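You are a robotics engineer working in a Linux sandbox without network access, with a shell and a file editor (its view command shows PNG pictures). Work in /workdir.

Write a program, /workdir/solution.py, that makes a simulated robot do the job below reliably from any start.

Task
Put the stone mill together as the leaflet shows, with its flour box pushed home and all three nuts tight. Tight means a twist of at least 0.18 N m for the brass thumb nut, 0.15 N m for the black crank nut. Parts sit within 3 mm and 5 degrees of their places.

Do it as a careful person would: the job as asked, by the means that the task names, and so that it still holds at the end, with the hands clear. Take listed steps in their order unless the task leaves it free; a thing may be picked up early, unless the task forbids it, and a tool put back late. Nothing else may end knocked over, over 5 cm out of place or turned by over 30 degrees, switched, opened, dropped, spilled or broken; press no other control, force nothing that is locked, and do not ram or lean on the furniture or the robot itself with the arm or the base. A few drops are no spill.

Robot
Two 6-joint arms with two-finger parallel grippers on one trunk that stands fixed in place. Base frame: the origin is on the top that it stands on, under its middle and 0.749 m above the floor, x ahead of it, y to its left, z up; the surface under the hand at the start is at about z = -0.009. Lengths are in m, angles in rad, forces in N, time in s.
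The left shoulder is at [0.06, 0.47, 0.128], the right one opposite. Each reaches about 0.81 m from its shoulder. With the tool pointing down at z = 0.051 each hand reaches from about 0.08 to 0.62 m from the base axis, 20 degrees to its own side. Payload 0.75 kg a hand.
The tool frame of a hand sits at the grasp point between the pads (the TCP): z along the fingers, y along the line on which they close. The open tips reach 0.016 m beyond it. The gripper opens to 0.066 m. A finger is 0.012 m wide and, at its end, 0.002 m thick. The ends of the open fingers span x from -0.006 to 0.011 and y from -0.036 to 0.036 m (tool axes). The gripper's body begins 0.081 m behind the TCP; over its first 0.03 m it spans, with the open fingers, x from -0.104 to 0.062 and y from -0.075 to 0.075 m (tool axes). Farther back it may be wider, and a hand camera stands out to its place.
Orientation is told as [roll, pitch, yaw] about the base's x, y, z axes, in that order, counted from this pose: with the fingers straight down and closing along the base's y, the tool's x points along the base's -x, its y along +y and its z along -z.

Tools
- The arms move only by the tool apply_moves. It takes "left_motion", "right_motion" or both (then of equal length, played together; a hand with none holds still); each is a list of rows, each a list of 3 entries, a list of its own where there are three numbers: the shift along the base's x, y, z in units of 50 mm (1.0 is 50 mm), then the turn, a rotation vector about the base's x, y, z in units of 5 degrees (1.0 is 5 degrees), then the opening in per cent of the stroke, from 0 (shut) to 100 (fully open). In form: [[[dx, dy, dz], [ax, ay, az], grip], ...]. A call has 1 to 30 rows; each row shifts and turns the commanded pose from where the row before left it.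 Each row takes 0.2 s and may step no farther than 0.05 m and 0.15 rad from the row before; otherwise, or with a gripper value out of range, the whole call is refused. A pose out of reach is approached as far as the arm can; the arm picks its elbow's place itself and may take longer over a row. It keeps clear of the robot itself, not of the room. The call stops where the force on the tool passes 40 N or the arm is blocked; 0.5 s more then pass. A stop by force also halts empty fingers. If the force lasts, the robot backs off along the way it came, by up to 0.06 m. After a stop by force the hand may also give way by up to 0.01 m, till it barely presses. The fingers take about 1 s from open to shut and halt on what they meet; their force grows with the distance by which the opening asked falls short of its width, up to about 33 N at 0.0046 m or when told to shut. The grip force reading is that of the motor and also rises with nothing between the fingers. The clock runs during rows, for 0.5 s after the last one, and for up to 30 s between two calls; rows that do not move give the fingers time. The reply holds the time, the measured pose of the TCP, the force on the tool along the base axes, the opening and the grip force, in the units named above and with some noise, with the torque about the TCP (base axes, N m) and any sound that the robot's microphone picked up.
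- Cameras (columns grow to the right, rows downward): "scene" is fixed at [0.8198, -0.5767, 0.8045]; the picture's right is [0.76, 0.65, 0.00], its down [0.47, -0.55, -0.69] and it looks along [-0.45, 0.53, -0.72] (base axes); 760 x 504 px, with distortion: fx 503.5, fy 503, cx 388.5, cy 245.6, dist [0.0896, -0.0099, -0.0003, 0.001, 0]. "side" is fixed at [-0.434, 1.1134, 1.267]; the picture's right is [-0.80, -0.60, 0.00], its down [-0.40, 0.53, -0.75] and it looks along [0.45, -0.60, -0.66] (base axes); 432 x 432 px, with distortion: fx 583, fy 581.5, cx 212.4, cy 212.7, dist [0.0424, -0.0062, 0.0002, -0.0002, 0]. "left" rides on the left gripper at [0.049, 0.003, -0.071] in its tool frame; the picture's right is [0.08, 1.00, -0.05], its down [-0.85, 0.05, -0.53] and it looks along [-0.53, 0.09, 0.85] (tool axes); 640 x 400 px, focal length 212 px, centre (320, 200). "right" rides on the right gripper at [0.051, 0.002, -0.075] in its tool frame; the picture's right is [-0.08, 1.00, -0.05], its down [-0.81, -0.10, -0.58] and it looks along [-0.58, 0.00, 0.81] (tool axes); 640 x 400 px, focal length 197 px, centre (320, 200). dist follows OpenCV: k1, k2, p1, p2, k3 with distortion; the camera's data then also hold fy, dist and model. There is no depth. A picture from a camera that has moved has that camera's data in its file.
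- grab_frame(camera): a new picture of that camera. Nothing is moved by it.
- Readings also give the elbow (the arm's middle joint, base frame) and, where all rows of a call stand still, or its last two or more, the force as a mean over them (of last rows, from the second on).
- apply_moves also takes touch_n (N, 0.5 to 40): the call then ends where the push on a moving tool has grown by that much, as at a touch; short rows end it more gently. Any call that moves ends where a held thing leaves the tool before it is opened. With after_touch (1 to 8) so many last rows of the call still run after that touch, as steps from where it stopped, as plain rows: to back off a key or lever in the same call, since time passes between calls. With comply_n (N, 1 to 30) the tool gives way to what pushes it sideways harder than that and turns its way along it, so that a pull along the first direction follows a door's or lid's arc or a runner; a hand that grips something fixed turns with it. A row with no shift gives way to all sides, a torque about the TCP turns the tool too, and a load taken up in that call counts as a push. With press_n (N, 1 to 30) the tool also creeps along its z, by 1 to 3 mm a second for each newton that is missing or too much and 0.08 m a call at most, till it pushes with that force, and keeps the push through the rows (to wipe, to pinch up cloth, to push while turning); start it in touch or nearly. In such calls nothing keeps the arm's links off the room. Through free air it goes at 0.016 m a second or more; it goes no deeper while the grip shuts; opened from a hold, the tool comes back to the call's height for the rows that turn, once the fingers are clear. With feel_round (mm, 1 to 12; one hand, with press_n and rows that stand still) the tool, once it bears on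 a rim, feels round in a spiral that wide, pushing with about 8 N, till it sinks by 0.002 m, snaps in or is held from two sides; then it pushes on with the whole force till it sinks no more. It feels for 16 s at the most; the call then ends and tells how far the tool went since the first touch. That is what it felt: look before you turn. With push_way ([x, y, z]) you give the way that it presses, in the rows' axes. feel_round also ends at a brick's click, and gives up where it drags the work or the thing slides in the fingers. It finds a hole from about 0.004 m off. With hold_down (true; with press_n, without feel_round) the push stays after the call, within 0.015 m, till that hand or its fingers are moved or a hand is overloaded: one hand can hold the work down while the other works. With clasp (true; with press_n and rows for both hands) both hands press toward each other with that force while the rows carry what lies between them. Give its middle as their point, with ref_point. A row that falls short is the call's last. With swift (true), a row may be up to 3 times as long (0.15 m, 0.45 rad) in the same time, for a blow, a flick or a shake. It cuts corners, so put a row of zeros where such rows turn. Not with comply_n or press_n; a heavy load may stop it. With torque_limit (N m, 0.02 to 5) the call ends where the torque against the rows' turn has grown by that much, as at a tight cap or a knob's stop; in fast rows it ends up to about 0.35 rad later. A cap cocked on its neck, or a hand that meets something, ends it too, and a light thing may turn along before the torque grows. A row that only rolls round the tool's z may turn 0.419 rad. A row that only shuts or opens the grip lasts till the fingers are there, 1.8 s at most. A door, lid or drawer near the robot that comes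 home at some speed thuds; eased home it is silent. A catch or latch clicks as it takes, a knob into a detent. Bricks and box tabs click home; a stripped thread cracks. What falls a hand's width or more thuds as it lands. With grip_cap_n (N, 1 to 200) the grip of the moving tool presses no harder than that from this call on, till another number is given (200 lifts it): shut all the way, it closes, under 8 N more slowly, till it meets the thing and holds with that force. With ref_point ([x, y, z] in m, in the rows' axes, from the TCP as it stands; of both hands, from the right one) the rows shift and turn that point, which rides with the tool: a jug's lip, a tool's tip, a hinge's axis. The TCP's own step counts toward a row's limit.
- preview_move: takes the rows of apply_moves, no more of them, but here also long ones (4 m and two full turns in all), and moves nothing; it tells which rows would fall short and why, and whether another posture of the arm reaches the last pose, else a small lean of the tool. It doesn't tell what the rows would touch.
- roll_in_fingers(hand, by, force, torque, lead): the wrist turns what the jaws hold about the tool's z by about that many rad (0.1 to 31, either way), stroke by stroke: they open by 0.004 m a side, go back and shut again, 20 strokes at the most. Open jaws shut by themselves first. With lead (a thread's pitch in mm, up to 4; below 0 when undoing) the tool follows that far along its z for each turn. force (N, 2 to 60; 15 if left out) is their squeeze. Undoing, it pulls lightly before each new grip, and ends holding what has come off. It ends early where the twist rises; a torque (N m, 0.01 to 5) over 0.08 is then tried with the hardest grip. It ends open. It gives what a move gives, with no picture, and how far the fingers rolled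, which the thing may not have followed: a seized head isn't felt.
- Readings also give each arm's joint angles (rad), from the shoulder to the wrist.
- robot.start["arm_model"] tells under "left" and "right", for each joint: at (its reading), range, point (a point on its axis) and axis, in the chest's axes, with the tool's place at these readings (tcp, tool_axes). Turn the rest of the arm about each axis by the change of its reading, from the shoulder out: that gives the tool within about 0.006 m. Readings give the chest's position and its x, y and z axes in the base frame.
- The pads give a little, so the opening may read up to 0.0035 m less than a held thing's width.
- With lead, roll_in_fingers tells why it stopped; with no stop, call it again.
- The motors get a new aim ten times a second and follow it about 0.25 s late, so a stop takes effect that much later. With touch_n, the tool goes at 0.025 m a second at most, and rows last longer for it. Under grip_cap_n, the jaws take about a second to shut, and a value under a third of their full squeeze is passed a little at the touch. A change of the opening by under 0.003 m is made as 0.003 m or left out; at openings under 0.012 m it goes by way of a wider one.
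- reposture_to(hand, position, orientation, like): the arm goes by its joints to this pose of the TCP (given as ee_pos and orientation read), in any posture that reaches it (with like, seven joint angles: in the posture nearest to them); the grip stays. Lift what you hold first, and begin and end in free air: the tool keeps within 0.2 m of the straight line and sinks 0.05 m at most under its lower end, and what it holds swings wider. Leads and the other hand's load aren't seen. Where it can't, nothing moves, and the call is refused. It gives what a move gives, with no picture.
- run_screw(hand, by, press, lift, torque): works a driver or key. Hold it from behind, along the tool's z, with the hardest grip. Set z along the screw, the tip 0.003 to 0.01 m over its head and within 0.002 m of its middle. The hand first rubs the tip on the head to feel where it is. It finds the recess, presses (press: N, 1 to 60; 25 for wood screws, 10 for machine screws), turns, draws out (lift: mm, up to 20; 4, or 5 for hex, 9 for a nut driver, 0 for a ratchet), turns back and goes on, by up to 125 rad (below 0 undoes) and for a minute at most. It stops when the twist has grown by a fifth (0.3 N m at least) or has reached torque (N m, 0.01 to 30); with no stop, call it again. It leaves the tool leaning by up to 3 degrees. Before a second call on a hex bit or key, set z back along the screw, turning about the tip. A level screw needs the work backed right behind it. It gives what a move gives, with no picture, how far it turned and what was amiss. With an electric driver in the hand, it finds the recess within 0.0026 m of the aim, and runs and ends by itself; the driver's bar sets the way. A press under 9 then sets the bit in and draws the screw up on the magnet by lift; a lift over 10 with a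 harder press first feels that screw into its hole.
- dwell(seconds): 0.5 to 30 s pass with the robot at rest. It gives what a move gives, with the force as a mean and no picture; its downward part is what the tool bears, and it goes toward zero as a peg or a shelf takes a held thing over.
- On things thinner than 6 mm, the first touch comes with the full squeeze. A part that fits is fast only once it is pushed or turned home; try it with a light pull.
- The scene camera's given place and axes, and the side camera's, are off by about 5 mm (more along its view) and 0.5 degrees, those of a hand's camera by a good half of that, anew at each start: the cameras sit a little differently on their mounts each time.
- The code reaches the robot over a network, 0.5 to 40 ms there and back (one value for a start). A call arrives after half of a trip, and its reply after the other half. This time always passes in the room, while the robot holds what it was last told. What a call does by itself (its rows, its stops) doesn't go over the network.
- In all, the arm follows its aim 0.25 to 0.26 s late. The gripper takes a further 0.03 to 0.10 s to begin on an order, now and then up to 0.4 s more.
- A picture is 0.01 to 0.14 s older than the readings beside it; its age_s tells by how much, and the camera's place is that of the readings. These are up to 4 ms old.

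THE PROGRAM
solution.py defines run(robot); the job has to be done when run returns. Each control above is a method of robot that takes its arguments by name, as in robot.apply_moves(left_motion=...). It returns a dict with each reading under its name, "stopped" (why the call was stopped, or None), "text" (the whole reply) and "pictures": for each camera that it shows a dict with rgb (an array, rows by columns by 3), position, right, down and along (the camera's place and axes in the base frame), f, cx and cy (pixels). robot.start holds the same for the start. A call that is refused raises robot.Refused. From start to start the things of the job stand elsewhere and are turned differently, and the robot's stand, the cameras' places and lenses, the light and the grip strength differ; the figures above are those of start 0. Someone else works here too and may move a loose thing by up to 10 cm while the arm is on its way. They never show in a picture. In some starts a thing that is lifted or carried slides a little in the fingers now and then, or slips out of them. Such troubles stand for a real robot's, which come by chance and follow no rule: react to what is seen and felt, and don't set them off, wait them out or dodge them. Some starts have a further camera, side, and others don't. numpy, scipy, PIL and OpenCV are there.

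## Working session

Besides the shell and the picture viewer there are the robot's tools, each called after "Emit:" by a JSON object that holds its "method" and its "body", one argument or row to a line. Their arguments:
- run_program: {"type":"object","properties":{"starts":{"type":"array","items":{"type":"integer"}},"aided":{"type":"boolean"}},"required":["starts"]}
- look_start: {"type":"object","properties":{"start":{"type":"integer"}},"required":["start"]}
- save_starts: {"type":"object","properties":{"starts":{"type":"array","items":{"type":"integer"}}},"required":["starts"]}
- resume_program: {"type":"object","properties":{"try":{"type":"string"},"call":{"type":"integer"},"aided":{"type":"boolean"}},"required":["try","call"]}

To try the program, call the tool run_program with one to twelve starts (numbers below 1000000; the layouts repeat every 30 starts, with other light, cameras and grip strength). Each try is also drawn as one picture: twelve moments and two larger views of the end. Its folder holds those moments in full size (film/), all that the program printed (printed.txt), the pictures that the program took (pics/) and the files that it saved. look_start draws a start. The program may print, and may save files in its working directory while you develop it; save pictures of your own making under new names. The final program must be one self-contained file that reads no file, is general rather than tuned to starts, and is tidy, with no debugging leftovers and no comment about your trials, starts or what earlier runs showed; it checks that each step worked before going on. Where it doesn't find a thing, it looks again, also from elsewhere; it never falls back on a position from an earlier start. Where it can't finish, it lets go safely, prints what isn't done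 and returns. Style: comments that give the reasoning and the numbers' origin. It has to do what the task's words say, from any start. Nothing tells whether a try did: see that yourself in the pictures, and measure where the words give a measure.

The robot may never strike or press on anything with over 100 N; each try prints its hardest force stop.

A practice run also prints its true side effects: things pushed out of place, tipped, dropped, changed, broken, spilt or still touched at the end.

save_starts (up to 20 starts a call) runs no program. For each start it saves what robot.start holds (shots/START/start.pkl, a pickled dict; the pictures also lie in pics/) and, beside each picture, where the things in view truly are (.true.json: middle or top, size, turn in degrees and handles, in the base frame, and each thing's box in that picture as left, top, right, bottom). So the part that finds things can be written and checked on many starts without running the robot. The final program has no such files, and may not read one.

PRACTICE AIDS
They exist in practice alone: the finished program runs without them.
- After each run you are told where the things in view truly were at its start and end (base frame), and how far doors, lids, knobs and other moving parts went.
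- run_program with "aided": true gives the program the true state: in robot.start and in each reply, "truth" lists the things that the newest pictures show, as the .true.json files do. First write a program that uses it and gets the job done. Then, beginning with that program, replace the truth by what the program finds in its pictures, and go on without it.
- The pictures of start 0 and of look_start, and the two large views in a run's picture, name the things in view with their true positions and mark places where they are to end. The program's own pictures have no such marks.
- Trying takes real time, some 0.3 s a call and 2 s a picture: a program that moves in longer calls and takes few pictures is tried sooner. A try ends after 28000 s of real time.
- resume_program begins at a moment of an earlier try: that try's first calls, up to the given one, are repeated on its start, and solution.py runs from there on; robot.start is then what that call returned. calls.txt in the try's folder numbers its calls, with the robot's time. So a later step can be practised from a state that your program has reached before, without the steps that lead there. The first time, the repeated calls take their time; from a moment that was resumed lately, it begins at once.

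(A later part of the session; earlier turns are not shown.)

```bash
cd /workdir && cat dev/hooks.py dev/x_job.py dev/x_box.py dev/build.sh dev/dry.py dev/ed.py
```

```text
# ---------------------------------------------------------------- dev only
import pickle, sys, time, traceback
np.set_printoptions(precision=2, suppress=True, linewidth=220)
class Tap:
    def __init__(s, robot, n=0):
        s.t0 = time.time(); s.r = robot; s.start = robot.start; s.Refused = robot.Refused; s.n = n; s.t = 0; s.truth = {}; s.last = []
        s.f = open('out.log', 'w'); s.views = []; s.moves = []; s.take(robot.start); s.texts = open('texts.log', 'w')
    def take(s, r):
        s.t = r.get('t', s.t)
        if r.get('truth') and r.get('pictures'):
            s.last = r['truth']
            for t in r['truth']:
                s.truth[(t['name'], tuple(t['centre']))] = t
    def __getattr__(s, k):
        def call(**kw):
            s.n += 1
            if time.time() - s.t0 > LIMIT: raise RuntimeError('out of real time')
            try: r = getattr(s.r, k)(**kw)
            except s.Refused as e: log('   REFUSED', k, e); raise
            s.take(r)
            L = [l for l in r.get('text', '').split('\n') if l and not l.startswith(('left_', 'right_', 'chest', 't:', 'left joints', 'right joints'))]
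            if k != 'grab_frame': print(s.n, k, {a: (len(b) if a.endswith('motion') else b) for a, b in kw.items()}, L, file=s.texts)
            if r.get('stopped'): log('   STOP', k, r['stopped'])
            for l in L:
                if 'out of reach' in l: log('   REACH', l[-90:])
                if 'sound' in l.lower() or 'heard' in l.lower(): log('   SOUND', l)
            return r
        return call
TAP = None; DRY = False; LIMIT = 1e9
def log(*a):
    if TAP is None: print(*a)
    else: print('[%d %.0fs]' % (TAP.n, TAP.t), *a, file=TAP.f, flush=True)
def wrap_method(cls, name):
    def deco(fn):
        old = getattr(cls, name)
        setattr(cls, name, lambda self, *a, **k: fn(old, self, *a, **k))
    return deco
def brief(b): return None if b is None else (b.name, b.pose.copy(), b.scale)
@wrap_method(Bench, 'look')
def _(old, self, arm):
    v = old(self, arm); v.n = TAP.n
    TAP.views.append(dict(n=TAP.n, side=arm.side, pose=v.pose.copy(), tool=arm.pose, told=arm.told, told_pose=arm.told_pose, opening=arm.opening, mount=arm.mount, other=(self.other(arm).joints, self.other(arm).opening),
                          mill=[brief(b) for b in self.mill], loose=[brief(b) for b in self.loose], held={a.side: brief(a.held) for a in self.arms}, truth=TAP.last, scale=self.scale))
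    return v
@wrap_method(Arm, 'follow')
def _(old, self, path, *a, **k):
    q0, l0 = self.joints, self.lead.copy()
    r = old(self, path, *a, **k)
    TAP.moves.append(dict(n=TAP.n, side=self.side, q0=q0, l0=l0, path=np.array(path), q1=self.joints, l1=self.lead.copy(), k=k, ok=r, held=self.held and self.held.name, F=self.reply[self.side + '_wrist_force'], T=self.reply[self.side + '_ft_torque'], w=self.opening, g=self.reply[self.side + '_finger_force']))
    return r
def dev_run(robot, fn, n=0):
    global TAP
    TAP = Tap(robot, n); t = time.process_time()
    try: fn(TAP)
    except Exception:
        log(traceback.format_exc()); print('CRASH', traceback.format_exc()[-300:])
    log('cpu', time.process_time() - t)
    pickle.dump((TAP.views, TAP.moves), open('log.pkl', 'wb')); TAP.texts.close()
def overlay(view,bodies,others=(),k=3,crop=None,rot=True,pad=12,size=None):
    P=[view.project(view.edges(b,[*others,*[o for o in bodies if o is not b]])[0]) for b in bodies]
    if crop=='auto':
        A=np.vstack(P)
        if len(A)==0: A=np.array([[0,0],view.size])
        c=(A.min(0)+A.max(0))/2;h=min((A.max(0)-A.min(0)).max()/2+pad,199)
        c=np.clip(c,h,view.size-h);crop=(int(c[0]-h),int(c[1]-h),int(c[0]-h)+int(2*h),int(c[1]-h)+int(2*h))
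    if crop is None: crop=(0,0,*view.size)
    im=view.picture['rgb'].astype(np.float32)[crop[1]:crop[3],crop[0]:crop[2]]
    if size: k=size/max(im.shape[:2])
    im=cv2.resize(im,None,fx=k,fy=k,interpolation=cv2.INTER_CUBIC).clip(0,255)
    im=(255*(im/255)**0.8).astype(np.uint8)
    for i,p in enumerate(P):
        for u in (p-crop[:2]+0.5)*k-0.5: cv2.circle(im,(int(round(u[0]*8)),int(round(u[1]*8))),6,[(0,255,0),(255,0,255),(0,255,255),(255,255,0)][i%4],-1,cv2.LINE_AA,3)
    return np.ascontiguousarray(im[::-1,::-1]) if rot and view.size[0]==640 else im
TN={'flour box':'box','brass bush':'bush','grey bed stone':'bed','steel spindle':'spindle','beige runner stone':'runner','stone casing':'casing','wooden hopper':'hopper','black pillar':'pillar','green bridge':'bridge','orange crank':'crank','brass thumb nut':'thumb nut','black crank nut':'crank nut','spindle block':'block'}
def true_bodies(T,sc):
    out=[]
    for t in T:
        P=shift(*t['centre'][:2],t['foot_top_z'][0])@turn(2,t['yaw']*DEG)
        if t['name']=='leaflet': out.append(Body('leaflet',LEAFLET,P,t['size'][0]/.420))
        elif t['name'] in TN:
            n=TN[t['name']];S=SHAPES[n]
            if n in('casing','bridge','box','bed'):P=P@turn(2,np.pi/2)
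            out.append(Body(n,S,P@shift(*(-S.middle[:2]*sc*MM)),sc))
    return out

import os
from PIL import Image
def note(view, bodies, tag='', others=()):
    if TAP is None or DRY: return
    os.makedirs('ov', exist_ok=True)
    Image.fromarray(overlay(view, bodies, others, crop='auto', size=480, pad=25)).save('ov/%04d%s.jpg' % (getattr(view, 'n', TAP.n), tag), quality=90)
def mm(step): return np.r_[step[:3] * 1000, step[3:] / DEG].round(1)
def true_now(name): return [(t['centre'], t['yaw'], t['tilt'], t['foot_top_z']) for t in TAP.last if TN.get(t['name']) == name]
class Pk(pickle.Pickler):
    def persistent_id(s, o):
        if o is TAP: return 'tap'
        if isinstance(o, Seat): return SEATS.index(o)
        if isinstance(o, type) and globals().get(o.__name__) is o: return o.__name__
        if isinstance(o, Shape):
            for k, v in {**globals(), **SHAPES}.items():
                if v is o: return k
class Up(pickle.Unpickler):
    def persistent_load(s, k): return TAP if k == 'tap' else SEATS[k] if isinstance(k, int) else {**globals(), **SHAPES}[k]
def save_state(J, tag):
    if DRY: return
    with open('state_%d.pkl' % TAP.n, 'wb') as f: Pk(f).dump(J.__dict__)
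    pickle.dump((TAP.views, TAP.moves), open('log.pkl', 'wb'))
def load_state(cls, path):
    J = cls.__new__(cls); J.__dict__.update(Up(open(path, 'rb')).load()); TAP.n = int(path.split('_')[-1][:-4])
    for a in J.arms: a.read(TAP.start)
    TAP.start = pickle.load(open('/workdir/shots/%d/start.pkl' % (int(path.split('start')[1].split('/')[0]) % 30), 'rb'))
    return J
def in_mill(J, P): return np.r_[J.mill[0].to_shape(P[:3, 3]), step_between(np.eye(4), inverse(J.mill[0].pose @ turn(2, heading(inverse(J.mill[0].pose) @ P))) @ P)[3:5] / DEG, heading(inverse(J.mill[0].pose) @ P) / DEG].round(1)
def true_in_mill(J, name):
    return [(J.mill[0].to_shape(np.r_[c[:2], z[0]]).round(1).tolist(), round(y - heading(J.mill[0].pose) / DEG), t) for c, y, t, z in true_now(name) if norm(c[:2] - J.mill[0].pose[:2, 3]) < .12]
def after(cls, name, before=None):
    """log after a method, whatever way it ends; a fault in the logging must not end the run"""
    def deco(fn):
        old = getattr(cls, name)
        def new(self, *a, **k):
            r = b = None
            try: b = before and before(self, *a, **k)
            except Exception: log('HOOK', name, traceback.format_exc()[-200:])
            try: r = old(self, *a, **k); return r
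            finally:
                try: fn(self, r, b, *a, **k)
                except Exception: log('HOOK', name, traceback.format_exc()[-200:])
        setattr(cls, name, new)
    return deco
_print = print
def print(*a, **k):
    _print(*a, **k)
    if not k and TAP: log('PRINT', *a)
def tilt_of(g): return round(lean(g @ turn(0, np.pi)) / DEG * np.sign(g[2, 0]))
@after(Hands, 'spot', lambda s, p, *a: p.pose)
def _(s, f, P, part, views, reach):
    if not QUIET: log('  spot', part.name, f and 'sup %.2f n %d' % (f.support, f.count), mm(step_between(P, part.pose)), 'z %.1f' % ((part.pose[2, 3] - s.table) * 1000), '' if f else true_now(part.name)); note(views[-1], [part], 'spot')
@after(Hands, 'check_hold', lambda s, arm, v: arm.held.pose)
def _(s, f, P, arm, view):
    log('  hold', 'sup %.2f n %d' % (f.support, f.count), mm(step_between(P, arm.held.pose)), 'w %.1f' % (arm.opening * 1000))
    note(view, [arm.held.at(view.pose @ inverse(arm.mount) @ arm.held.pose)] + (s.mill if norm(arm.pose[:2, 3] - s.mill[0].pose[:2, 3]) < (.22 if arm.held.name == 'box' else .1) else []), 'hold')
QUIET = []
@after(MillFinder, 'anchor', lambda s, v, *a: v.pose @ shift(z=.09))
def _(s, c, P, *a): QUIET or log('  anchor', None if c is None else mm(step_between(P, c @ P)))
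@after(MillFinder, 'calibrate', lambda s, b: QUIET.append(1))
def _(s, V, _, b): QUIET.pop(); log('MILL', b.pose[:3, 3] * 1000, 'yaw %.1f scale %.4f' % (heading(b.pose) / DEG, b.scale), V and len(V), [round(t['size'][2] / .1484, 3) for t in TAP.truth.values() if 'steel' in t['name']], [round(t['yaw'] + 90) for t in TAP.truth.values() if t['name'] == 'leaflet'])
@after(Hands, 'tell_way_up', lambda s, p: QUIET.append(1))
def _(s, r, _, p): QUIET.pop(); log('WAYUP', p.name, p.middle * 1000, p.pose[:3, 2], true_now(p.name))
@after(Surveyor, 'fit_leaflet')
def _(s, r, _, *a): log('LEAFLET', [(b.pose[:2, 3] * 1000, round(heading(b.pose) / DEG)) for b in r], [(t['centre'][:2], t['yaw']) for t in TAP.truth.values() if t['name'] == 'leaflet'])
@after(Surveyor, 'identify')
def _(s, r, _, names, views, *a):
    log('IDENT', len(views), '%d/%d' % (len(r), len(names)), *['%s:%.0f%s' % (p.name, 1000 * min([norm(p.middle[:2] - t['centre'][:2]) for t in TAP.truth.values() if TN.get(t['name']) == p.name] or [-.001]), '^%d' % (lean(p.pose) / DEG) * bool(lean(p.pose) > .1)) for p in r])
@after(Arm, 'settle', lambda *a, **k: TAP.n)
def _(s, r, n, goal, *a, **k): log('  settle', TAP.n - n, mm(step_between(goal, s.pose)))
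TRACE = []
def traced(s, r, _, goal, *a, **k):
    if TRACE and s.held:
        log('    to', in_mill(TRACE[0], goal @ s.held.pose)[[0, 2]], 'err', mm(step_between(goal @ s.held.pose, s.pose @ s.held.pose)), 'F', np.array(s.reply[s.side + '_wrist_force']).round())
after(Arm, 'move')(traced); after(Arm, 'wriggle')(traced)
@after(Fitter, 'ease_down', lambda s, *a: (TRACE.append(s), TAP.n)[1])
def _(s, r, n, a, seat, goal): TRACE.clear(); log(' EASE', seat.name, r, TAP.n - n, a.held and in_mill(s, a.pose @ a.held.pose), true_in_mill(s, seat.name))
@after(Drawer, 'slide', lambda s, *a: TRACE.append(s))
def _(s, r, n, a, *_): TRACE.clear(); log(' SLIDE', r, a.held and in_mill(s, a.pose @ a.held.pose))
@after(Fitter, 'measure_spindle')
def _(s, r, _, views): log(' SPINDLE', in_mill(s, s.named('spindle').pose), ' '.join('%.2f/%d' % (f.support, in_mill(s, f.pose)[5]) for f in r or []), true_in_mill(s, 'spindle'))
@after(Fitter, 'measure_among')
def _(s, r, _, part, poses, views):
    log(' SEEN', part.name, len(views), '%.2f' % r, in_mill(s, part.pose), true_in_mill(s, part.name))
    for v in views: note(v, [part], 'seen', s.others(part))
@after(Hands, 'reach_for', lambda s, part, plan, o: log('REACH', part.name, plan.arm.side, 'cost %.1f tilt %d w %.0f' % (plan.cost, tilt_of(plan.grasp), plan.width * 1000), part.pose[:3, 3] * 1000, '->', plan.goal[:3, 3] * 1000))
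def _(*a): pass
TW = []
@after(Screwer, 'twist')
def _(s, r, *a): TW.append(r)
@after(Screwer, 'pull_tight')
def _(s, r, _, arm, T): s.look(arm); log(' PULL', np.array(TW), true_in_mill(s, s.mill[-1].name), true_in_mill(s, 'crank')); TW.clear()
@after(Screwer, 'screw', lambda s, arm, T, nut, seat: log('SCREW', nut.name, arm.side, 'arc', 7.5 * (len(T) - 1), 'tilt', round(180 - lean(T[0]) / DEG), in_mill(s, nut.pose)))
def _(s, r, *a): log(' SCREWED', r)
@after(Screwer, 'cage')
def _(s, r, _, plan): v = s.look(plan.arm); log('CAGE', plan.arm.side, tilt_of(plan.grasp), true_in_mill(s, 'crank')); note(v, [s.named('crank')], 'cage')
@after(Job, 'get_bearings')
def _(s, *a): save_state(s, 'bearings')
@wrap_method(Job, 'do_step')
def _(old, s, seat):
    if s.mill: save_state(s, 'before ' + seat.name)
    log('=====', seat.name); old(s, seat)
LIMIT = 4800
def lay(J, name, axes, drop=0):
    """dev test of the recovery: put a part down on another face, then lose it"""
    part = J.named(name); F = J.free_places(part, True); F = F[::18]; F = F[np.argsort(norm(np.abs(F[:, :2, 3]) - [.3, .2]) + .3 * norm(F[:, :3, 3] - part.middle))[:1]]
    c = part.at(F[0]).middle
    G = shift(*c[:2], J.table + drop) @ turn(2, np.arange(0, 360, 30) * DEG) @ laid_down(name, J.scale, axes).pose
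    G = np.concatenate([alike(name, g)[::2] for g in G])
    global upside_down
    old, upside_down = upside_down, lambda p: lean(axes) > 2.5
    plan = J.plan(part, G, .045 * UP); upside_down = old
    log('LAY', name, plan.cost)
    if plan.arm: J.take(part, plan); J.set_down(plan.arm, plan.goal)
def topple(J, todo):
    for name, steps, drop, fix in todo:
        try:
            for axes in steps: lay(J, name, axes, drop)
            part = J.loose.pop(); J.lost.append(part)
            for _ in range(5):
                try:
                    J.recover(SEATS[0]); part = J.loose[-1]
                    if not fix or lean(part.pose) < .3 or not J.shift_aside(part): break
                except Trouble as t:
                    log('TOPPLE trouble', t); isinstance(t, Moved) and J.miss(t.part)
            J.look(J.nearest(part.middle)); log('TOPPLED', name, true_now(name))
        except Exception: log('TOPPLE crash', traceback.format_exc())
TEST = {'124': [('bush', [SIDE], .01, 0), ('pillar', [SIDE], .01, 0), ('crank', [TOPPLED['crank'][0]], 0, 1), ('spindle', [SIDE], .005, 0)],
        '129': [('thumb nut', [SIDE, HEAD], 0, 1), ('crank nut', [SIDE], 0, 1), ('hopper', [TOPPLED['hopper'][0]], 0, 1), ('bush', [SIDE, HEAD], 0, 0)]}
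@wrap_method(Job, 'do_step')
def _(old, s, seat):
    try: old(s, seat)
    except Exception:
        if not s.loose or s.unseen or s.lost or seat.name != 'box' and not (seat.name == 'thumb nut' and len(s.mill) + len(s.todo) > 15): raise
        log('SKIP', traceback.format_exc()); s.withdraw()
        if seat.name == 'box': s.mill.append(Body('x', SHAPES['bush'], shift(5, 5, 0)))
    if seat.name == 'box': topple(s, TEST.get(os.getcwd()[-3:], []))
def run(robot): dev_run(robot, lambda tap: (log(os.getcwd(), {k: v for k, v in os.environ.items() if "THREAD" in k}, cv2.getNumThreads()), Job(tap).work()))
LIMIT = 900
def main(tap):
    J = load_state(Job, '/workdir/runs/025_start122/state_231.pkl'); arm = J.arms[0]
    def show(tag):
        QUIET.append(1); J.sight(arm); QUIET.pop(); P = arm.pose @ arm.held.pose
        log('X', tag, in_mill(J, P), 'nose', J.mill[0].to_shape(arm.held.at(P).to_world([92, 0, 0])).round(1) - [FRONT, 0, 0], np.round(arm.reply['left_wrist_force']))
    def push(f, way=1):
        out = J.box_out(arm.pose @ arm.held.pose)
        arm.push(J.box_pose(out - 3 * way, 0.8) @ inverse(arm.held.pose), arm.held.to_world([92, 0, 19]), way * f * J.mill[0].pose[:3, 0]); show('%d' % (way * f))
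        return J.box_out(arm.pose @ arm.held.pose)
    arm.wriggle(J.box_pose(87.3, 0.8) @ inverse(arm.held.pose), arm.held.pose[:3, 3], 0.0015, 0.7 * DEG, 12); show('wr')
    for f in (0, 2, 4, 6, 8, 10, 12, 14, 16, 18, 20, 22, 24, 26):
        if push(f) < 65: break
    for f in (0, 0, 2, 4, 6, 8, 10, 12, 14, 16, 18, 20, 22, 24, 26):
        if push(f) < 45: break
    for f in (0, 0, 2, 4, 6, 8, 10, 12, 14, 16, 18, 20, 22, 24, 26):
        if push(f, -1) > 75: break
def run(robot): dev_run(robot, main)
#!/bin/bash
# build.sh [dev file]: without argument the final program
cd /workdir
if [ -z "$1" ]; then cat src/*.py > solution.py; else cat src/*.py dev/hooks.py "$@" > solution.py; fi
python -c "import solution"
# whole flow on a kinematic stand-in with perfect vision
exec(open('/workdir/dev/lib.py').read());exec(open('/workdir/dev/mock.py').read().replace('from lib import *','').replace('__main__','x'))
import os,builtins
exec(compile(open('/workdir/dev/hooks.py').read(),'hooks','exec'));DRY=True
def fit_pose(views,bodies,*a,**k): return Fit(bodies[0].pose,.7,200)
def search(views,body,poses,*a,**k): return [(.7,p) for p in poses]
Arm.leads=lambda s,j:np.zeros((2,6))
class M2(Mock):
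    def apply_moves(s,**k):
        r=Mock.apply_moves(s,**k);s.t=s.rows*.2+s.calls*.7
        for a in s.J.arms:
            if a.side+'_motion' in k and a.grip==0: s.r[a.side+'_grip_width']=r[a.side+'_grip_width']=max(s.w-.0013,0)
        return dict(r,t=s.t)
class Dry(Job):
    def route(s,arm,E,w,c):
        t=time.time();r=Job.route(s,arm,E,w,c)
        if r is None or time.time()-t>2: s.o.append('!%s%.0fs'%('none'*(r is None),time.time()-t))
        return r
    def reach_for(s,part,plan,o): s.robot.r.w=plan.width;s.o.append('%s%s%.1f/%d'%('['*bool(norm(plan.goal[:2,3]-s.mill[0].pose[:2,3])>.1),part.name[:3]+'N'*('nut' in part.name)+plan.arm.side[0].upper(),plan.cost,tilt_of(plan.grasp))) if plan.cost>4.5 or norm(plan.goal[:2,3]-s.mill[0].pose[:2,3])>.1 else 0;Job.reach_for(s,part,plan,o)
    def turned_to_holes(s,stone,*a): return stone
    def check_hold(s,*a): pass
    def look_for(s,part,seat): s.loose.append(part)
    def look(s,arm): return View(s.robot.start['pictures'][arm.side])
    def twist(s,arm): return .4
    def screw(s,arm,T,*a): s.o.append('<%s a%d t%d>'%(arm.side[0],7.5*len(T)-7,180-lean(T[0])/DEG+.5));return Job.screw(s,arm,T,*a)
def dry(n,prep=None):
    os.makedirs(f'/tmp/dry/{n}',exist_ok=True);os.chdir(f'/tmp/dry/{n}');R=M2(n);t=time.time()
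    def main(tap):
        L=layout(Job,n);J=R.J=Dry(tap);J.o=[]
        for k in('scale','loose','table','mill'):setattr(J,k,getattr(L,k))
        for a in J.arms:J.park(a)
        prep and prep(J)
        J.work()
    globals()['_print']=lambda *a,**k: builtins.print(*a,**k) if k else R.J.o.append('\n     '+' '.join(a)) if 'together' not in a[0] else 0
    dev_run(R,main);builtins.print(n,'%.0fs sim %.0f'%(time.time()-t,R.t),*R.J.o,flush=True)
if __name__=='__main__':
    for n in map(int,sys.argv[1:]): dry(n)
def sub(f,a,b):
    f='/workdir/'+f;s=open(f).read(); assert s.count(a)==1,(f,a,s.count(a)); open(f,'w').write(s.replace(a,b))
def between(f,a,b,new):
    f='/workdir/'+f;s=open(f).read(); assert s.count(a)==1,(f,a,s.count(a)); i=s.index(a); j=s.index(b,i+1) if b else len(s); open(f,'w').write(s[:i]+new+s[j:])
```

```bash
cd /workdir && ls runs | tail -20 && cat runs/026_start122/out.log | head -70
```

```text
022_start47
022_start48
022_start50
022_start56
022_start58
023_start120
023_start122
023_start123
023_start124
023_start128
023_start129
023_start132
023_start137
023_start140
023_start143
023_start144
023_start146
024_start122
025_start122
026_start122
[233 487s]   hold sup 0.63 n 430 [-0.1 -0.1 -0.2  0.1 -0.2 -0. ] w 11.7
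[233 487s] X wr [-135.7    0.9    8.    -0.1    0.1    0.1] nose [5.8 1.  7.8] [-2.  6.  0.]
[235 489s]   hold sup 0.64 n 412 [-0.1 -0.1  0.4  0.3 -0.   0.2] w 11.7
[235 489s] X 0 [-133.9    1.6    8.2    0.     0.1   -0.5] nose [7.6 0.8 8. ] [-6. 22. -3.]
[237 491s]   hold sup 0.65 n 410 [-0.  -0.1  0.1  0.1 -0.   0.1] w 11.7
[237 491s] X 2 [-133.8    1.3    8.2    0.1    0.1   -0.4] nose [7.7 0.7 8. ] [-9. 23. -2.]
[239 492s]   hold sup 0.64 n 412 [-0.1 -0.1  0.1  0.1 -0.1 -0.1] w 11.7
[239 492s] X 4 [-133.8    1.1    8.4    0.1    0.2   -0.3] nose [7.7 0.7 8. ] [-12.  22.  -2.]
[241 494s]   hold sup 0.65 n 414 [ 0.  -0.1  0.1  0.1  0.  -0.1] w 11.7
[241 494s] X 6 [-133.3   -0.9    9.    -0.2    0.6    0.3] nose [ 8.2 -0.4  8. ] [-9.  3.  3.]
[243 496s]   hold sup 0.65 n 413 [ 0.  -0.   0.   0.1  0.  -0.1] w 11.7
[243 496s] X 8 [-133.4   -0.7    9.    -0.2    0.6    0.2] nose [ 8.1 -0.3  8. ] [-13.  12.   0.]
[245 497s]   hold sup 0.62 n 416 [ 0.  -0.1 -0.   0.  -0.  -0.3] w 11.7
[245 497s] X 10 [-133.2   -1.3    9.1   -0.2    0.6    0.5] nose [ 8.3 -0.5  8.1] [-15.   9.   1.]
[247 499s]   hold sup 0.63 n 416 [ 0.1 -0.1  0.1  0.1  0.1 -0.3] w 11.7
[247 499s] X 12 [-132.2   -1.9    9.1   -0.5    0.5    0.7] nose [ 9.3 -0.7  8.2] [-17.  14.  -1.]
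[249 501s]   hold sup 0.61 n 415 [-0.  -0.5  0.3  0.8 -0.  -0.2] w 11.7
[249 501s] X 14 [-131.4   -1.5   10.1   -0.2    1.     0.5] nose [10.1 -0.7  8.5] [-15.  -2.   4.]
[251 503s]   hold sup 0.60 n 411 [ 0.1 -0.1  0.   0.2  0.1 -0. ] w 11.7
[251 503s] X 16 [-127.2   -1.3    8.6   -0.1    0.1    0.4] nose [14.3 -0.7  8.4] [-12. -14.   0.]
[253 505s]   hold sup 0.56 n 391 [-0.1  0.1  0.  -0.2 -0.1  0.2] w 11.7
[253 505s] X 18 [-119.    -1.     7.5   -0.6   -0.8    0.1] nose [22.4 -0.9  8.7] [-12. -20.  -3.]
[255 507s]   hold sup 0.52 n 371 [-0.1 -0.4  0.1  0.8 -0.1  0.1] w 11.7
[255 507s] X 20 [-111.2   -0.8    9.2   -0.5    0.1    0.1] nose [30.3 -0.7  9.1] [-25.  22.  -3.]
[257 508s]   hold sup 0.52 n 421 [-0.  -0.2 -0.   0.5 -0.1  0.2] w 11.7
[257 508s] X 0 [-111.4   -0.5    9.3   -0.4    0.5   -0.3] nose [30.1 -1.1  8.5] [-4. 10.  0.]
[259 510s]   hold sup 0.53 n 416 [-0.   0.   0.1 -0.  -0.   0.2] w 11.7
[259 510s] X 0 [-111.3   -0.5    9.1   -0.4    0.3   -0.3] nose [30.2 -0.9  8.7] [-6. 14. -1.]
[261 512s]   hold sup 0.56 n 416 [-0.1  0.3 -0.1 -0.5 -0.3  0.2] w 11.7
[261 512s] X 2 [-111.    -0.5    9.2   -0.5   -0.    -0.1] nose [30.5 -0.7  9.2] [-10.  22.  -1.]
[263 514s]   hold sup 0.53 n 418 [-0.  -0.2  0.1  0.4  0.1 -0. ] w 11.7
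[263 514s] X 4 [-111.3   -0.6    9.    -0.3    0.4   -0.3] nose [30.2 -1.   8.3] [-10.  14.  -2.]
[265 516s]   hold sup 0.52 n 417 [-0.   0.  -0.  -0.1 -0.1  0. ] w 11.7
[265 516s] X 6 [-111.3   -0.4    9.    -0.4    0.3   -0.3] nose [30.2 -0.9  8.6] [-12.  13.  -2.]
[267 517s]   hold sup 0.54 n 419 [-0.1  0.2 -0.1 -0.3 -0.2  0.1] w 11.7
[267 517s] X 8 [-111.1   -0.5    9.2   -0.5    0.    -0.1] nose [30.4 -0.7  9.1] [-16.  22.  -4.]
[269 519s]   hold sup 0.54 n 416 [-0.1  0.   0.  -0.  -0.2  0.1] w 11.7
[269 519s] X 10 [-111.1   -0.5    9.2   -0.5    0.    -0.1] nose [30.4 -0.7  9.2] [-19.  23.  -2.]
[271 520s]   hold sup 0.55 n 416 [ 0.  -0.1  0.   0.2 -0.  -0.1] w 11.7
[271 520s] X 12 [-111.2   -0.5    9.2   -0.4    0.3   -0.2] nose [30.3 -0.8  8.8] [-20.  24.  -2.]
[273 522s]   hold sup 0.52 n 417 [-0.  -0.2  0.1  0.3  0.  -0.1] w 11.7
[273 522s] X 14 [-110.9   -0.7    9.    -0.4    0.5   -0.2] nose [30.6 -1.   8.1] [-22.  23.  -3.]
[275 524s]   hold sup 0.52 n 414 [ 0.1 -0.1 -0.   0.1  0.  -0.1] w 11.7
[275 524s] X 16 [-109.5   -0.8    9.    -0.3    0.4    0.1] nose [32.  -0.7  8.4] [-18.   2.   2.]
[277 526s]   hold sup 0.58 n 351 [-0.2  1.  -1.4 -1.6 -0.7 -0.1] w 11.7
[277 526s] X 18 [-105.8   -0.1   10.1   -0.9   -1.8    0.4] nose [35.7  0.5 13. ] [-25.  22.  -4.]
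[279 528s]   hold sup 0.59 n 306 [ 0.1 -0.7  1.   1.   0.4 -0.2] w 12.1
[279 528s] X 20 [-94.3  -0.3   9.9  -0.3   0.   -0. ] nose [47.2 -0.3  9.8] [-24.  19.  -2.]
[281 530s]   hold sup 0.62 n 358 [-0.  -0.   0.2  0.1 -0.1  0.2] w 11.7
[281 530s] X 0 [-94.3  -0.1   9.4  -0.3  -0.2  -0.2] nose [47.2 -0.4  9.8] [-0.  4.  2.]
[283 532s]   hold sup 0.64 n 357 [-0.   0.   0.1 -0.   0.   0. ] w 11.7
[283 532s] X 0 [-94.3  -0.    9.3  -0.3  -0.3  -0.2] nose [47.2 -0.4  9.7] [-1.  4.  1.]
[285 533s]   hold sup 0.63 n 356 [-0.1  0.1 -0.  -0.  -0.1  0.1] w 11.7
[285 533s] X -2 [-94.3  -0.1   9.3  -0.4  -0.4  -0.2] nose [47.2 -0.3 10. ] [ 2.  8. -1.]
[287 535s]   hold sup 0.63 n 349 [-0.1  0.1  0.2 -0.2 -0.2  0.3] w 11.7
[287 535s] X -4 [-94.4  -0.    8.8  -0.4  -0.5  -0.4] nose [47.1 -0.6  9.6] [-0. 17. -3.]
[289 536s]   hold sup 0.61 n 353 [-0.1 -0.   0.1  0.1 -0.1  0.1] w 11.7
[289 536s] X -6 [-94.5   0.1   8.6  -0.4  -0.5  -0.5] nose [47.  -0.7  9.3] [11. -9.  3.]
[291 538s]   hold sup 0.59 n 344 [-0.3  0.3  0.2 -0.3 -0.4  0.5] w 11.7
[291 538s] X -8 [-94.9   1.3   7.9  -0.4  -0.9  -1.1] nose [46.6 -0.4  9.3] [ 5. 18. -4.]
[293 540s]   hold sup 0.56 n 342 [-0.3  0.1  0.2 -0.2 -0.4  0.4] w 11.7
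[293 540s] X -10 [-95.4   1.6   7.4  -0.3  -1.   -1.3] nose [46.  -0.5  8.9] [ 6. 20. -3.]
[295 542s]   hold sup 0.61 n 346 [-0.3  0.2  0.1 -0.1 -0.6  0.6] w 11.7
[295 542s] X -12 [-97.4   1.7   7.5  -0.4  -0.6  -1.6] nose [44.1 -0.9  8.5] [ 6. 21. -3.]
[297 544s]   hold sup 0.59 n 357 [-0.1 -0.  -0.  -0.1 -0.2  0.1] w 11.7
[297 544s] X -14 [-102.4    1.8    7.2   -0.1   -0.4   -1.6] nose [39.1 -0.8  7.9] [10. 16. -2.]
[299 546s]   hold sup 0.53 n 392 [-0.1  0.3  0.  -0.6 -0.1 -0.3] w 11.7
[299 546s] X -16 [-111.9    1.6    6.9    0.4   -0.4   -1.2] nose [29.6 -0.3  7.5] [ 8. 21. -4.]
[301 548s]   hold sup 0.55 n 383 [-0.4  1.1  0.2 -1.8 -0.8 -0.3] w 12.1
[301 548s] X -18 [-124.3   -0.4    5.4   -0.4   -1.1   -0.4] nose [17.2 -1.1  7.2] [ 21. -19.  -4.]
```

```bash
cd /workdir && for r in 120 122 123 124 128 129 132 137 140 143 144 146; do echo "== $r"; grep -E "=====|PRINT|SKIP|CRASH" runs/023_start$r/out.log | cut -c1-110 | tr '\n' ';' | sed 's/PRINT At the//g; s/=====//g' | cut -c1-1500; echo; done
```

```text
== 120
[0 0s]  box;[362 729s] SKIP Traceback (most recent call last):;    log('', seat.name); old(s, seat);[364 738s]  bush;[423 837s]  bed;[430 850s]  bed: the bed lies otherwise than planned.;[456 894s]  spindle;[463 908s]  spindle: the spindle lies otherwise than planned.;[492 946s]  runner;[509 984s]  runner: the runner lies otherwise than planned.;[519 1005s]  runner: the runner lies otherwise than planned.;[532 1034s]  runner: the runner lies otherwise than planned.;[545 1064s]  runner: the runner lies otherwise than planned.;[558 1093s]  runner: the runner lies otherwise than planned.;[571 1123s]  runner: the runner lies otherwise than planned.;[584 1153s]  runner: the runner lies otherwise than planned.;[597 1182s]  runner: the runner lies otherwise than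 planned.;[597 1182s] PRINT Stopped, since the runner has failed eight times. Not done: runner, casing, hopper, pillar, ;

== 122
[0 0s]  box;[150 378s]  box: the bed lies otherwise than planned.;[197 455s]  box: the box isn't where it was.;[264 543s]  box: the box doesn't go in.;[267 549s]  box: the left arm was stopped on its way.;[360 688s]  box: the box doesn't go in.;[362 695s]  box: the box slipped out of the fingers.;[395 746s]  box: the box lies otherwise than planned.;[402 757s]  box: the box lies otherwise than planned.;[402 757s] SKIP Traceback (most recent call last):;    log('', seat.name); old(s, seat);[406 766s]  bush;[469 880s]  bush: the bush doesn't go on.;[506 932s]  bed;[536 980s]  spindle;[542 990s]  spindle: the spindle lies otherwise than planned.;[571 1031s]  runner;[577 1043s]  runner: the runner lies otherwise than planned.;[673 1220s]  casing;[718 1304s]  hopper;[749 1355s]  pillar;[796 1439s]  pillar;[828 1491s]  bridge;[878 1582s]  thumb nut;[989 1815s]  thumb nut;[1040 1895s]  thumb nut: the thumb nut slipped out of the fingers.;[1181 2159s]  thumb nut: the thumb nut isn't where it was.;[1439 2558s] PRINT Stopped, since this is nowhere to be seen: thumb nut. Not done: thumb nut, crank, crank nut;

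== 123
[0 0s]  box;[158 385s]  box: the runner slipped out of the fingers.;[327 625s] SKIP Traceback (most recent call last):;    log('', seat.name); old(s, seat);[330 637s]  bush;[420 790s]  bush: the bush doesn't go on.;[467 865s]  bed;[471 876s]  bed: the bed lies otherwise than planned.;[536 986s]  spindle;[564 1022s]  runner;[630 1133s]  casing;[669 1200s]  hopper;[697 1249s]  pillar;[729 1303s]  pillar;[767 1363s]  bridge;[784 1390s]  bridge: the bridge had to be dragged into reach.;[846 1492s]  thumb nut;[859 1510s]  thumb nut: the thumb nut slipped out of the fingers.;[1005 1826s]  thumb nut;[1056 1898s]  thumb nut: the thumb nut doesn't go on.;[1058 1901s]  thumb nut: the thumb nut slipped out of the fingers.;[1199 2188s]  crank;[1244 2264s]  crank nut;    log('', seat.name); old(s, seat);[1414 2572s] PRINT CRASH                     **options));

== 124
[0 0s]  box;[271 546s] SKIP Traceback (most recent call last):;    log('', seat.name); old(s, seat);[450 871s]  bush;[455 880s]  bush: the bush lies otherwise than planned.;[485 927s]  bed;[537 1014s]  spindle;[569 1057s]  runner;[583 1081s]  runner: the runner lies otherwise than planned.;[595 1104s]  runner: the runner isn't where it was.;[624 1151s]  runner: the runner lies otherwise than planned.;[675 1248s]  casing;[717 1324s]  hopper;[745 1369s]  pillar;[789 1438s]  pillar;[822 1495s]  bridge;[885 1605s]  thumb nut;[1009 1869s]  thumb nut;[1120 2118s]  crank;[1158 2178s]  crank nut;[1314 2482s] PRINT The mill is put together.;

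== 128
[0 0s]  box;[473 910s]  box: the box slipped out of the fingers.;[617 1114s] SKIP Traceback (most recent call last):;    log('', seat.name); old(s, seat);[619 1122s]  bush;[681 1219s]  bush: the bush doesn't go on.;[755 1344s]  bush: the bush doesn't go on.;[803 1419s]  bush: the bush slipped out of the fingers.;[908 1547s]  bush: the bush isn't where it was.;[981 1628s]  bush: the bush isn't where it was.;[1055 1710s]  bush: the bush isn't where it was.;[1128 1788s]  bush: the bush isn't where it was.;[1201 1864s]  bush: the bush isn't where it was.;[1201 1864s] PRINT Stopped, since the bush has failed eight times. Not done: bush, bed, spindle, runner, casin;

== 129
[0 0s]  box;[210 451s]  box: the box doesn't go in.;[229 478s]  box: the box isn't where it was.;[246 506s]  box: the box isn't where it was.;[315 590s]  box: the box doesn't go in.;[339 621s]  box: the box isn't where it was.;[398 696s]  box: the box doesn't go in.;[454 761s]  box: the box doesn't go in.;[473 788s]  box: the box isn't where it was.;[473 788s] PRINT Stopped, since the box has failed eight times. Not done: box, bush, bed, spindle, runner, cas;

== 132
[0 0s]  box;[209 436s]  box: the box doesn't go in.;[351 635s] SKIP Traceback (most recent call last):;    log('', seat.name); old(s, seat);[354 647s]  bush;[403 725s]  bed;[409 738s]  bed: the bed lies otherwise than planned.;[435 783s]  spindle;[467 826s]  runner;[472 834s]  runner: the runner lies otherwise than planned.;[557 977s]  casing;[620 1082s]  hopper;[647 1125s]  pillar;[701 1187s]  pillar;[737 1239s]  bridge;[755 1266s]  bridge: the bridge slipped out of the fingers.;[864 1446s]  thumb nut;[960 1649s]  thumb nut;[1060 1850s]  crank;[1105 1920s]  crank nut;[1250 2220s] PRINT The mill is put together.;

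== 137
[0 0s]  box;[149 380s]  box: the bed lies otherwise than planned.;[153 393s]  box: the bed lies otherwise than planned.;[156 400s]  box: the bed lies otherwise than planned.;[159 407s]  box: the bed lies otherwise than planned.;[162 415s]  box: the bed lies otherwise than planned.;[165 422s]  box: the bed lies otherwise than planned.;[167 428s]  box: the bed lies otherwise than planned.;[170 435s]  box: the bed lies otherwise than planned.;[170 435s] SKIP Traceback (most recent call last):;    log('', seat.name); old(s, seat);[172 441s]  bush;[214 512s]  bed;[281 627s]  spindle;[287 639s]  spindle: the spindle lies otherwise than planned.;[293 645s]  spindle: the spindle lies otherwise than planned.;[351 731s]  runner;[365 765s]  runner: the runner lies otherwise than planned.;[427 891s]  casing;[472 973s]  hopper;[499 1019s]  pillar;[558 1114s]  pillar;[602 1185s]  bridge;[669 1297s]  thumb nut;[720 1370s]  thumb nut: the thumb nut doesn't go on.;[722 1374s]  thumb nut: the thumb nut slipped out of the fingers.;[810 1570s]  thumb nut;[943 1840s]  crank;[956 1872s]  crank: the left arm was stopped on its way.;[964 1897s]  crank: the right arm was stopped on its way.;[968 1911s]  crank: the right arm was stopped on its way.;[971 1919s]  crank: the right arm was stopped on its way.;[973 1925s]  crank: the right arm was stopped on its way.;[975 1931s]  crank: the right arm was stopped on its way.;[977 1937s]  crank: the right arm was stopped on its way.;[979 1944s]  crank: the r

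== 140
[0 0s]  box;[212 451s]  box: the box doesn't go in.;[265 521s]  box: the box doesn't go in.;[321 590s]  box: the box doesn't go in.;[324 595s]  box: the right arm was stopped on its way.;[326 599s]  box: the box slipped out of the fingers.;[354 652s]  box: the box lies otherwise than planned.;[445 780s] SKIP Traceback (most recent call last):;    log('', seat.name); old(s, seat);[447 787s]  bush;[479 843s]  bush: the bush isn't where it was.;[527 930s]  bush: the bush isn't where it was.;[622 1087s]  bed;[627 1101s]  bed: the bed lies otherwise than planned.;[658 1157s]  spindle;[663 1167s]  spindle: the spindle lies otherwise than planned.;[701 1224s]  runner;[789 1375s]  casing;[830 1458s]  hopper;[857 1506s]  pillar;[888 1552s]  pillar;[961 1663s]  bridge;[1007 1746s]  thumb nut;[1068 1841s]  thumb nut: the thumb nut doesn't go on.;[1209 2136s]  thumb nut;[1327 2396s]  crank;[1365 2457s]  crank nut;    log('', seat.name); old(s, seat);[1570 2734s] PRINT CRASH                     **options));

== 143
[0 0s]  box;[348 647s] PRINT Stopped, since this is nowhere to be seen: crank nut, thumb nut. Not done: box, bush, bed, sp;

== 144
[0 0s]  box;[156 378s]  box: the runner lies otherwise than planned.;[306 591s]  box: the box doesn't go in.;[308 598s]  box: the box slipped out of the fingers.;[570 989s] PRINT Stopped, since this is nowhere to be seen: box. Not done: box, bush, bed, spindle, runner, ca;

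== 146
[0 0s]  box;[306 572s] SKIP Traceback (most recent call last):;    log('', seat.name); old(s, seat);[309 585s]  bush;[336 628s]  bed;[343 647s]  bed: the bed lies otherwise than planned.;[395 732s]  spindle;[450 812s]  runner;[460 836s]  runner: the runner lies otherwise than planned.;[472 864s]  runner: the runner lies otherwise than planned.;[483 892s]  runner: the runner lies otherwise than planned.;[494 920s]  runner: the runner lies otherwise than planned.;[505 948s]  runner: the runner lies otherwise than planned.;[515 975s]  runner: the runner lies otherwise than planned.;[526 1004s]  runner: the runner lies otherwise than planned.;[537 1032s]  runner: the runner lies otherwise than planned.;[537 1032s] PRINT Stopped, since the runner has failed eight times. Not done: runner, casing, hopper, pillar, ;
```

```bash
cd /workdir && awk '/REACH box/{f=1} f{print} /===== bush/{exit}' runs/023_start124/out.log | cut -c1-170 | grep -v "^  File\|^    [a-z].*(" | head -120
```

```text
[148 348s] REACH box left cost 1.7 tilt -10 w 13 [254.06 467.48  -1.45] -> [244.39 113.5    6.42]
[152 383s]   spot box sup 0.75 n 650 [-1.2  1.   0.1 -0.1  0.2  1.1] z 0.1 
[153 384s]   settle 1 [ 0.6  0.1  1.5  0.1 -0.2 -0.1]
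[154 384s]   spot box sup 0.75 n 606 [-0.3 -0.   0.4  0.   0.1 -0. ] z 0.5 
[155 385s]   settle 1 [ 0.6  0.6  0.5  0.2 -0.3  0.2]
[156 386s]   settle 1 [-0.8  0.7 -0.7  0.1  0.2  0.1]
[157 387s]   settle 1 [ 0.2  0.4 -0.6  0.2  0.1 -0.1]
[160 390s]   hold sup 0.75 n 392 [-0.7  0.7  0.  -0.4 -0.1 -0.4] w 12.8
[164 398s]   anchor None
[164 398s]   hold sup 0.72 n 388 [-0.1 -0.1 -0.   0.1 -0.1 -0. ] w 12.8
[166 399s]   anchor None
[166 399s]   hold sup 0.70 n 392 [ 0.   0.  -0.   0.1 -0.   0. ] w 12.8
[167 401s]   settle 1 [ 0.6 -0.2 -0.3  0.   0.   0.1]
[168 402s]     to [-136.5    8.2] err [ 1.6 -1.3  0.7 -0.1 -0.2  0.1] F [-5. 11.  1.]
[169 403s]     to [-127.5    8.2] err [ 0.7 -1.   0.1 -0.1  0.1  0. ] F [-6. 11. -0.]
[170 405s]     to [-109.5    8.2] err [ 0.1 -1.  -0.6 -0.2 -0.1 -0.1] F [-7. 11.  0.]
[171 406s]     to [-87.5   8.2] err [ 0.9 -1.2 -0.3 -0.1  0.1 -0.2] F [-6. 11. -1.]
[171 406s]  SLIDE True [-86.6  -1.2   8.   -0.1   0.1  -0.2]
[173 409s] REACH box left cost 2.0 tilt 10 w 18 [245.33 112.33   6.9 ] -> [284.26 114.93   6.42]
[179 417s]   spot box sup 0.68 n 524 [-2.7  0.1 -1.6  0.   0.3  0. ] z 6.8 
[180 418s]   settle 1 [-0.2 -0.3 -0.1  0.1 -0.   0.4]
[181 418s]   spot box sup 0.60 n 438 [ 0.1  0.1 -0.5  0.  -0.   0. ] z 6.3 
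[182 419s]   settle 1 [-0.4 -0.6  0.6  0.2  0.1  0. ]
[183 420s]   settle 1 [-0.3  0.5  1.5 -0.1 -0.2  0.3]
[184 421s]   settle 1 [-0.6 -0.1 -0.5  0.1  0.1 -0.1]
[186 422s]   anchor None
[186 422s]   hold sup 0.59 n 484 [ 2.5  0.1  1.1  0.1  3.7 -0.1] w 17.7
[187 424s]     to [-74.9   7.5] err [-13.7  -2.7  -2.4   0.    1.5  -0.2] F [-18.  16.   1.]
[187 424s]  SLIDE False [-88.   -2.1   5.2   0.1   1.5  -0.2]
[198 440s]   anchor [ 0.6  1.6 -0.5 -0.2 -0.5 -0. ]
[198 440s]   anchor [ 0.2  0.5  0.1  0.  -0.1 -0.2]
[198 440s]  SEEN box 2 0.64 [-86.   -0.4   6.5  -0.5  -2.1  -0.1] [([-65.9, 2.6, 7.1], -90, 2)]
[198 440s] REACH box left cost 2.0 tilt 10 w 18 [245.99 113.09   5.32] -> [284.26 114.93   6.42]
[203 450s]   spot box sup 0.79 n 453 [-0.2 -0.4 -0.1  0.1 -0.   0.2] z 6.7 
[204 452s]   settle 1 [ 0.3  1.  -0.7 -0.1 -0.   0. ]
[205 452s]   spot box sup 0.76 n 442 [ 0.1 -0.3  0.1  0.  -0.   0. ] z 6.8 
[207 454s]   settle 2 [ 0.6 -0.6  1.3 -0.3 -0.  -0.1]
[208 455s]   settle 1 [-0.1 -0.7  0.2 -0.2  0.1 -0. ]
[209 456s]   settle 1 [-0.2  0.  -0.2 -0.2  0.2 -0.2]
[211 457s]   anchor None
[211 457s]   hold sup 0.73 n 486 [ 0.2 -0.  -0.2  0.3  0.5 -0.1] w 17.7
[212 459s]     to [-71.9   7.5] err [-16.1  -2.6  -3.6   0.1   1.2  -0.6] F [-19.  13.   4.]
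[212 459s]  SLIDE False [-87.3  -1.9   4.1   0.2   1.2  -0.6]
[223 476s]   anchor [ 0.4  1.2 -0.5 -0.1 -0.6 -0.1]
[223 476s]   anchor [ 0.2  0.7  0.1  0.  -0.1 -0.3]
[223 476s]  SEEN box 2 0.64 [-85.4  -0.1   6.4  -0.6  -1.9  -0.3] [([-64.9, 2.5, 6.1], -90, 2)]
[223 476s] REACH box left cost 2.0 tilt 10 w 18 [246.59 113.48   5.23] -> [284.26 114.93   6.42]
[228 487s]   spot box sup 0.78 n 524 [-0.3 -0.6  0.1  0.1  0.2  0.2] z 6.8 
[229 488s]   settle 1 [ 1.2  0.3  0.1  0.  -0.1  0.3]
[230 488s]   spot box sup 0.77 n 522 [-0.1 -0.   0.2  0.   0.2 -0. ] z 7.0 
[231 490s]   settle 1 [-1.1  0.2 -0.7  0.1  0.2 -0. ]
[232 491s]   settle 1 [-0.6 -0.1  0.6 -0.2 -0.  -0.1]
[233 491s]   settle 1 [ 0.  -0.7 -0.7 -0.2 -0.1 -0.2]
[235 493s]   anchor None
[235 493s]   hold sup 0.72 n 485 [ 0.2 -0.   0.1  0.2  0.7 -0.2] w 17.7
[236 495s]     to [-70.4   7.5] err [-16.4  -3.3  -3.2   0.2   1.2  -0.3] F [-18.  13.   3.]
[236 495s]  SLIDE False [-86.1  -2.6   4.5   0.3   1.2  -0.3]
[247 511s]   anchor [ 0.5  1.8 -0.3 -0.2 -0.5 -0.1]
[247 511s]   anchor [-0.   0.4 -0.2 -0.  -0.1 -0.2]
[247 511s]  SEEN box 2 0.63 [-84.6   0.    6.3  -0.1  -1.5  -0.2] [([-64.0, 2.5, 6.1], -90, 2)]
[247 511s] REACH box left cost 2.0 tilt 10 w 18 [247.46 113.66   5.2 ] -> [284.26 114.93   6.42]
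[252 522s]   spot box sup 0.77 n 523 [-0.7 -0.6  0.4  0.   0.2  0.3] z 7.0 
[253 524s]   settle 1 [ 1.5  0.8 -0.7  0.2 -0.2  0.2]
[254 524s]   spot box sup 0.75 n 522 [-0.2  0.1 -0.4 -0.   0.2 -0.1] z 6.7 
[255 525s]   settle 1 [-0.5 -0.4  0.3  0.1  0.1  0.1]
[256 526s]   settle 1 [ 0.   0.5  0.2  0.1  0.2 -0.2]
[257 527s]   settle 1 [ 0.6  0.  -0.8  0.1 -0.   0. ]
[259 528s]   anchor None
[259 528s]   hold sup 0.73 n 486 [ 0.3  0.4 -0.  -0.3  0.2  0.2] w 17.7
[260 530s]     to [-68.4   7.5] err [-17.2  -3.1  -2.2   0.1   1.3  -0.6] F [-20.  14.   2.]
[260 530s]  SLIDE False [-84.9  -2.4   5.4   0.2   1.3  -0.6]
[271 546s]   anchor [ 0.3  1.7 -0.5 -0.2 -0.6 -0.2]
[271 546s]   anchor [ 0.2  0.6 -0.2  0.  -0.  -0.2]
[271 546s]  SEEN box 2 0.62 [-82.7  -0.3   6.3  -0.3  -1.8  -0. ] [([-62.1, 2.4, 7.1], -90, 2)]
[271 546s] SKIP Traceback (most recent call last):
         ~~~^^^^^^^^^
                                             ~~^^^^^^^^^^^^^^^^^^^^
                             ~~~^^^^^^^^^
           ~~~~~~~~~~~~~~~^^
    ~~~~~~~~~~~~~~^^^^^^^^^^^^^^^^^^^
<run_path>.Stuck: the box doesn't go home

[274 559s] LAY bush 2.6931128510353135
[274 559s] REACH bush right cost 2.7 tilt 40 w 21 [188.   -10.    -1.45] -> [ 295.   -197.4    19.04]
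[278 568s]   spot bush sup 0.75 n 183 [ 1.8  0.2 -2.6  0.   0.  -0.8] z -2.6 
[279 570s]   settle 1 [ 0.7 -1.  -1.3 -0.6 -0.   0.1]
[280 570s]   spot bush sup 0.71 n 216 [-0.2  0.3 -1.3  0.   0.   1.6] z -3.9 
[281 571s]   settle 1 [ 0.6 -0.8 -0.   0.  -0.3 -0.5]
[282 572s]   settle 1 [-0.4  0.7 -1.6 -0.1  0.2 -0.1]
[283 572s]   settle 1 [-0.4  0.8  0.9  0.1  0.1 -0.1]
[286 575s]   hold sup 0.67 n 215 [ 0.9 -0.2  0.5  0.1  2.9  0.1] w 19.6
[289 583s]   hold sup 0.47 n 222 [ 0.6  0.  -1.8 -0.1 -0.9 -0.1] w 19.6
[309 611s] IDENT 4 1/1 bush:5^90
[319 636s] WAYUP bush [ 294.   -210.      9.04] [ 0.17 -0.98  0.  ] [([0.288, -0.206, 0.01], -1.0, 90, [-0.005, 0.025])]
[320 636s] TOPPLED bush [([0.288, -0.206, 0.01], -1.0, 90, [-0.005, 0.025])]
[320 636s] LAY pillar 2.143156107305642
[320 636s] REACH pillar left cost 2.1 tilt -50 w 21 [257.   256.    -1.45] -> [248.1  280.    19.04]
[328 657s]   spot pillar sup 0.75 n 150 [ 4.1 -0.2 -1.7  0.   0.1 -2.8] z -1.7 
[329 658s]   settle 1 [-0.2  0.1 -0.6 -0.1  0.2  0. ]
[330 658s]   spot pillar sup 0.86 n 193 [-1.1 -0.   1.   0.1  0.1  2.1] z -0.7 
[331 660s]   settle 1 [ 0.2 -0.1 -0.8 -0.1  0.3  0. ]
[332 661s]   settle 1 [-0.1 -0.2 -0.2  0.1  0.2  0.1]
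[333 661s]   settle 1 [ 0.  -0.9  0.5  0.1  0.2 -0.1]
[336 664s]   hold sup 0.73 n 148 [ 0.2 -0.1  1.2 -0.1  2.5 -0.3] w 19.8
[339 671s]   hold sup 0.86 n 148 [ 0.5  0.1 -3.1 -0.1  2.5 -0.2] w 19.8
[362 701s] IDENT 5 1/1 pillar:7^90
[373 727s] WAYUP pillar [225.   282.     9.04] [1. 0. 0.] [([0.216, 0.284, 0.01], -91.0, 90, [-0.004, 0.024]), ([0.391, 0.45, 0.022], 124.0, 0, [-0.001, 0.045])]
[374 727s] TOPPLED pillar [([0.216, 0.284, 0.01], -91.0, 90, [-0.004, 0.024]), ([0.391, 0.45, 0.022], 124.0, 0, [-0.001, 0.045])]
[374 727s] LAY crank 8.232459009375757
[374 727s] REACH crank right cost 8.2 tilt 50 w 25 [  76.67 -333.72   -1.45] -> [ 374.1  -293.18   11.13]
[381 747s]   spot crank sup 0.76 n 203 [ 3.   0.2 -0.2 -0.  -0.   2.1] z -0.2 
[382 749s]   settle 1 [-1.  -0.2  1.2  0.1 -0.1 -0.2]
[383 749s]   spot crank sup 0.76 n 251 [ 0.  -0.   0.9 -0.   0.1  0.3] z 0.7 
[384 750s]   settle 1 [-0.9  0.2  0.9  0.2  0.1 -0. ]
[385 751s]   settle 1 [-0.5 -1.1 -0.5 -0.5 -0.1  0.1]
[386 752s]   settle 1 [-0.3 -0.  -1.  -0.1 -0.1 -0. ]
[389 754s]   hold sup 0.71 n 293 [ 0.5  0.  -0.2  0.  -0.1 -0.2] w 23.9
[393 765s]   hold sup 0.75 n 292 [-0.5 -0.1  0.  -0.  -0.2  0.2] w 23.8
[413 788s] IDENT 4 1/1 crank:4^88
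[423 812s] WAYUP crank [ 331.   -318.     12.08] [-0.87  0.5   0.03] [([0.327, -0.314, 0.013], -120.0, 85, [-0.005, 0.03])]
```

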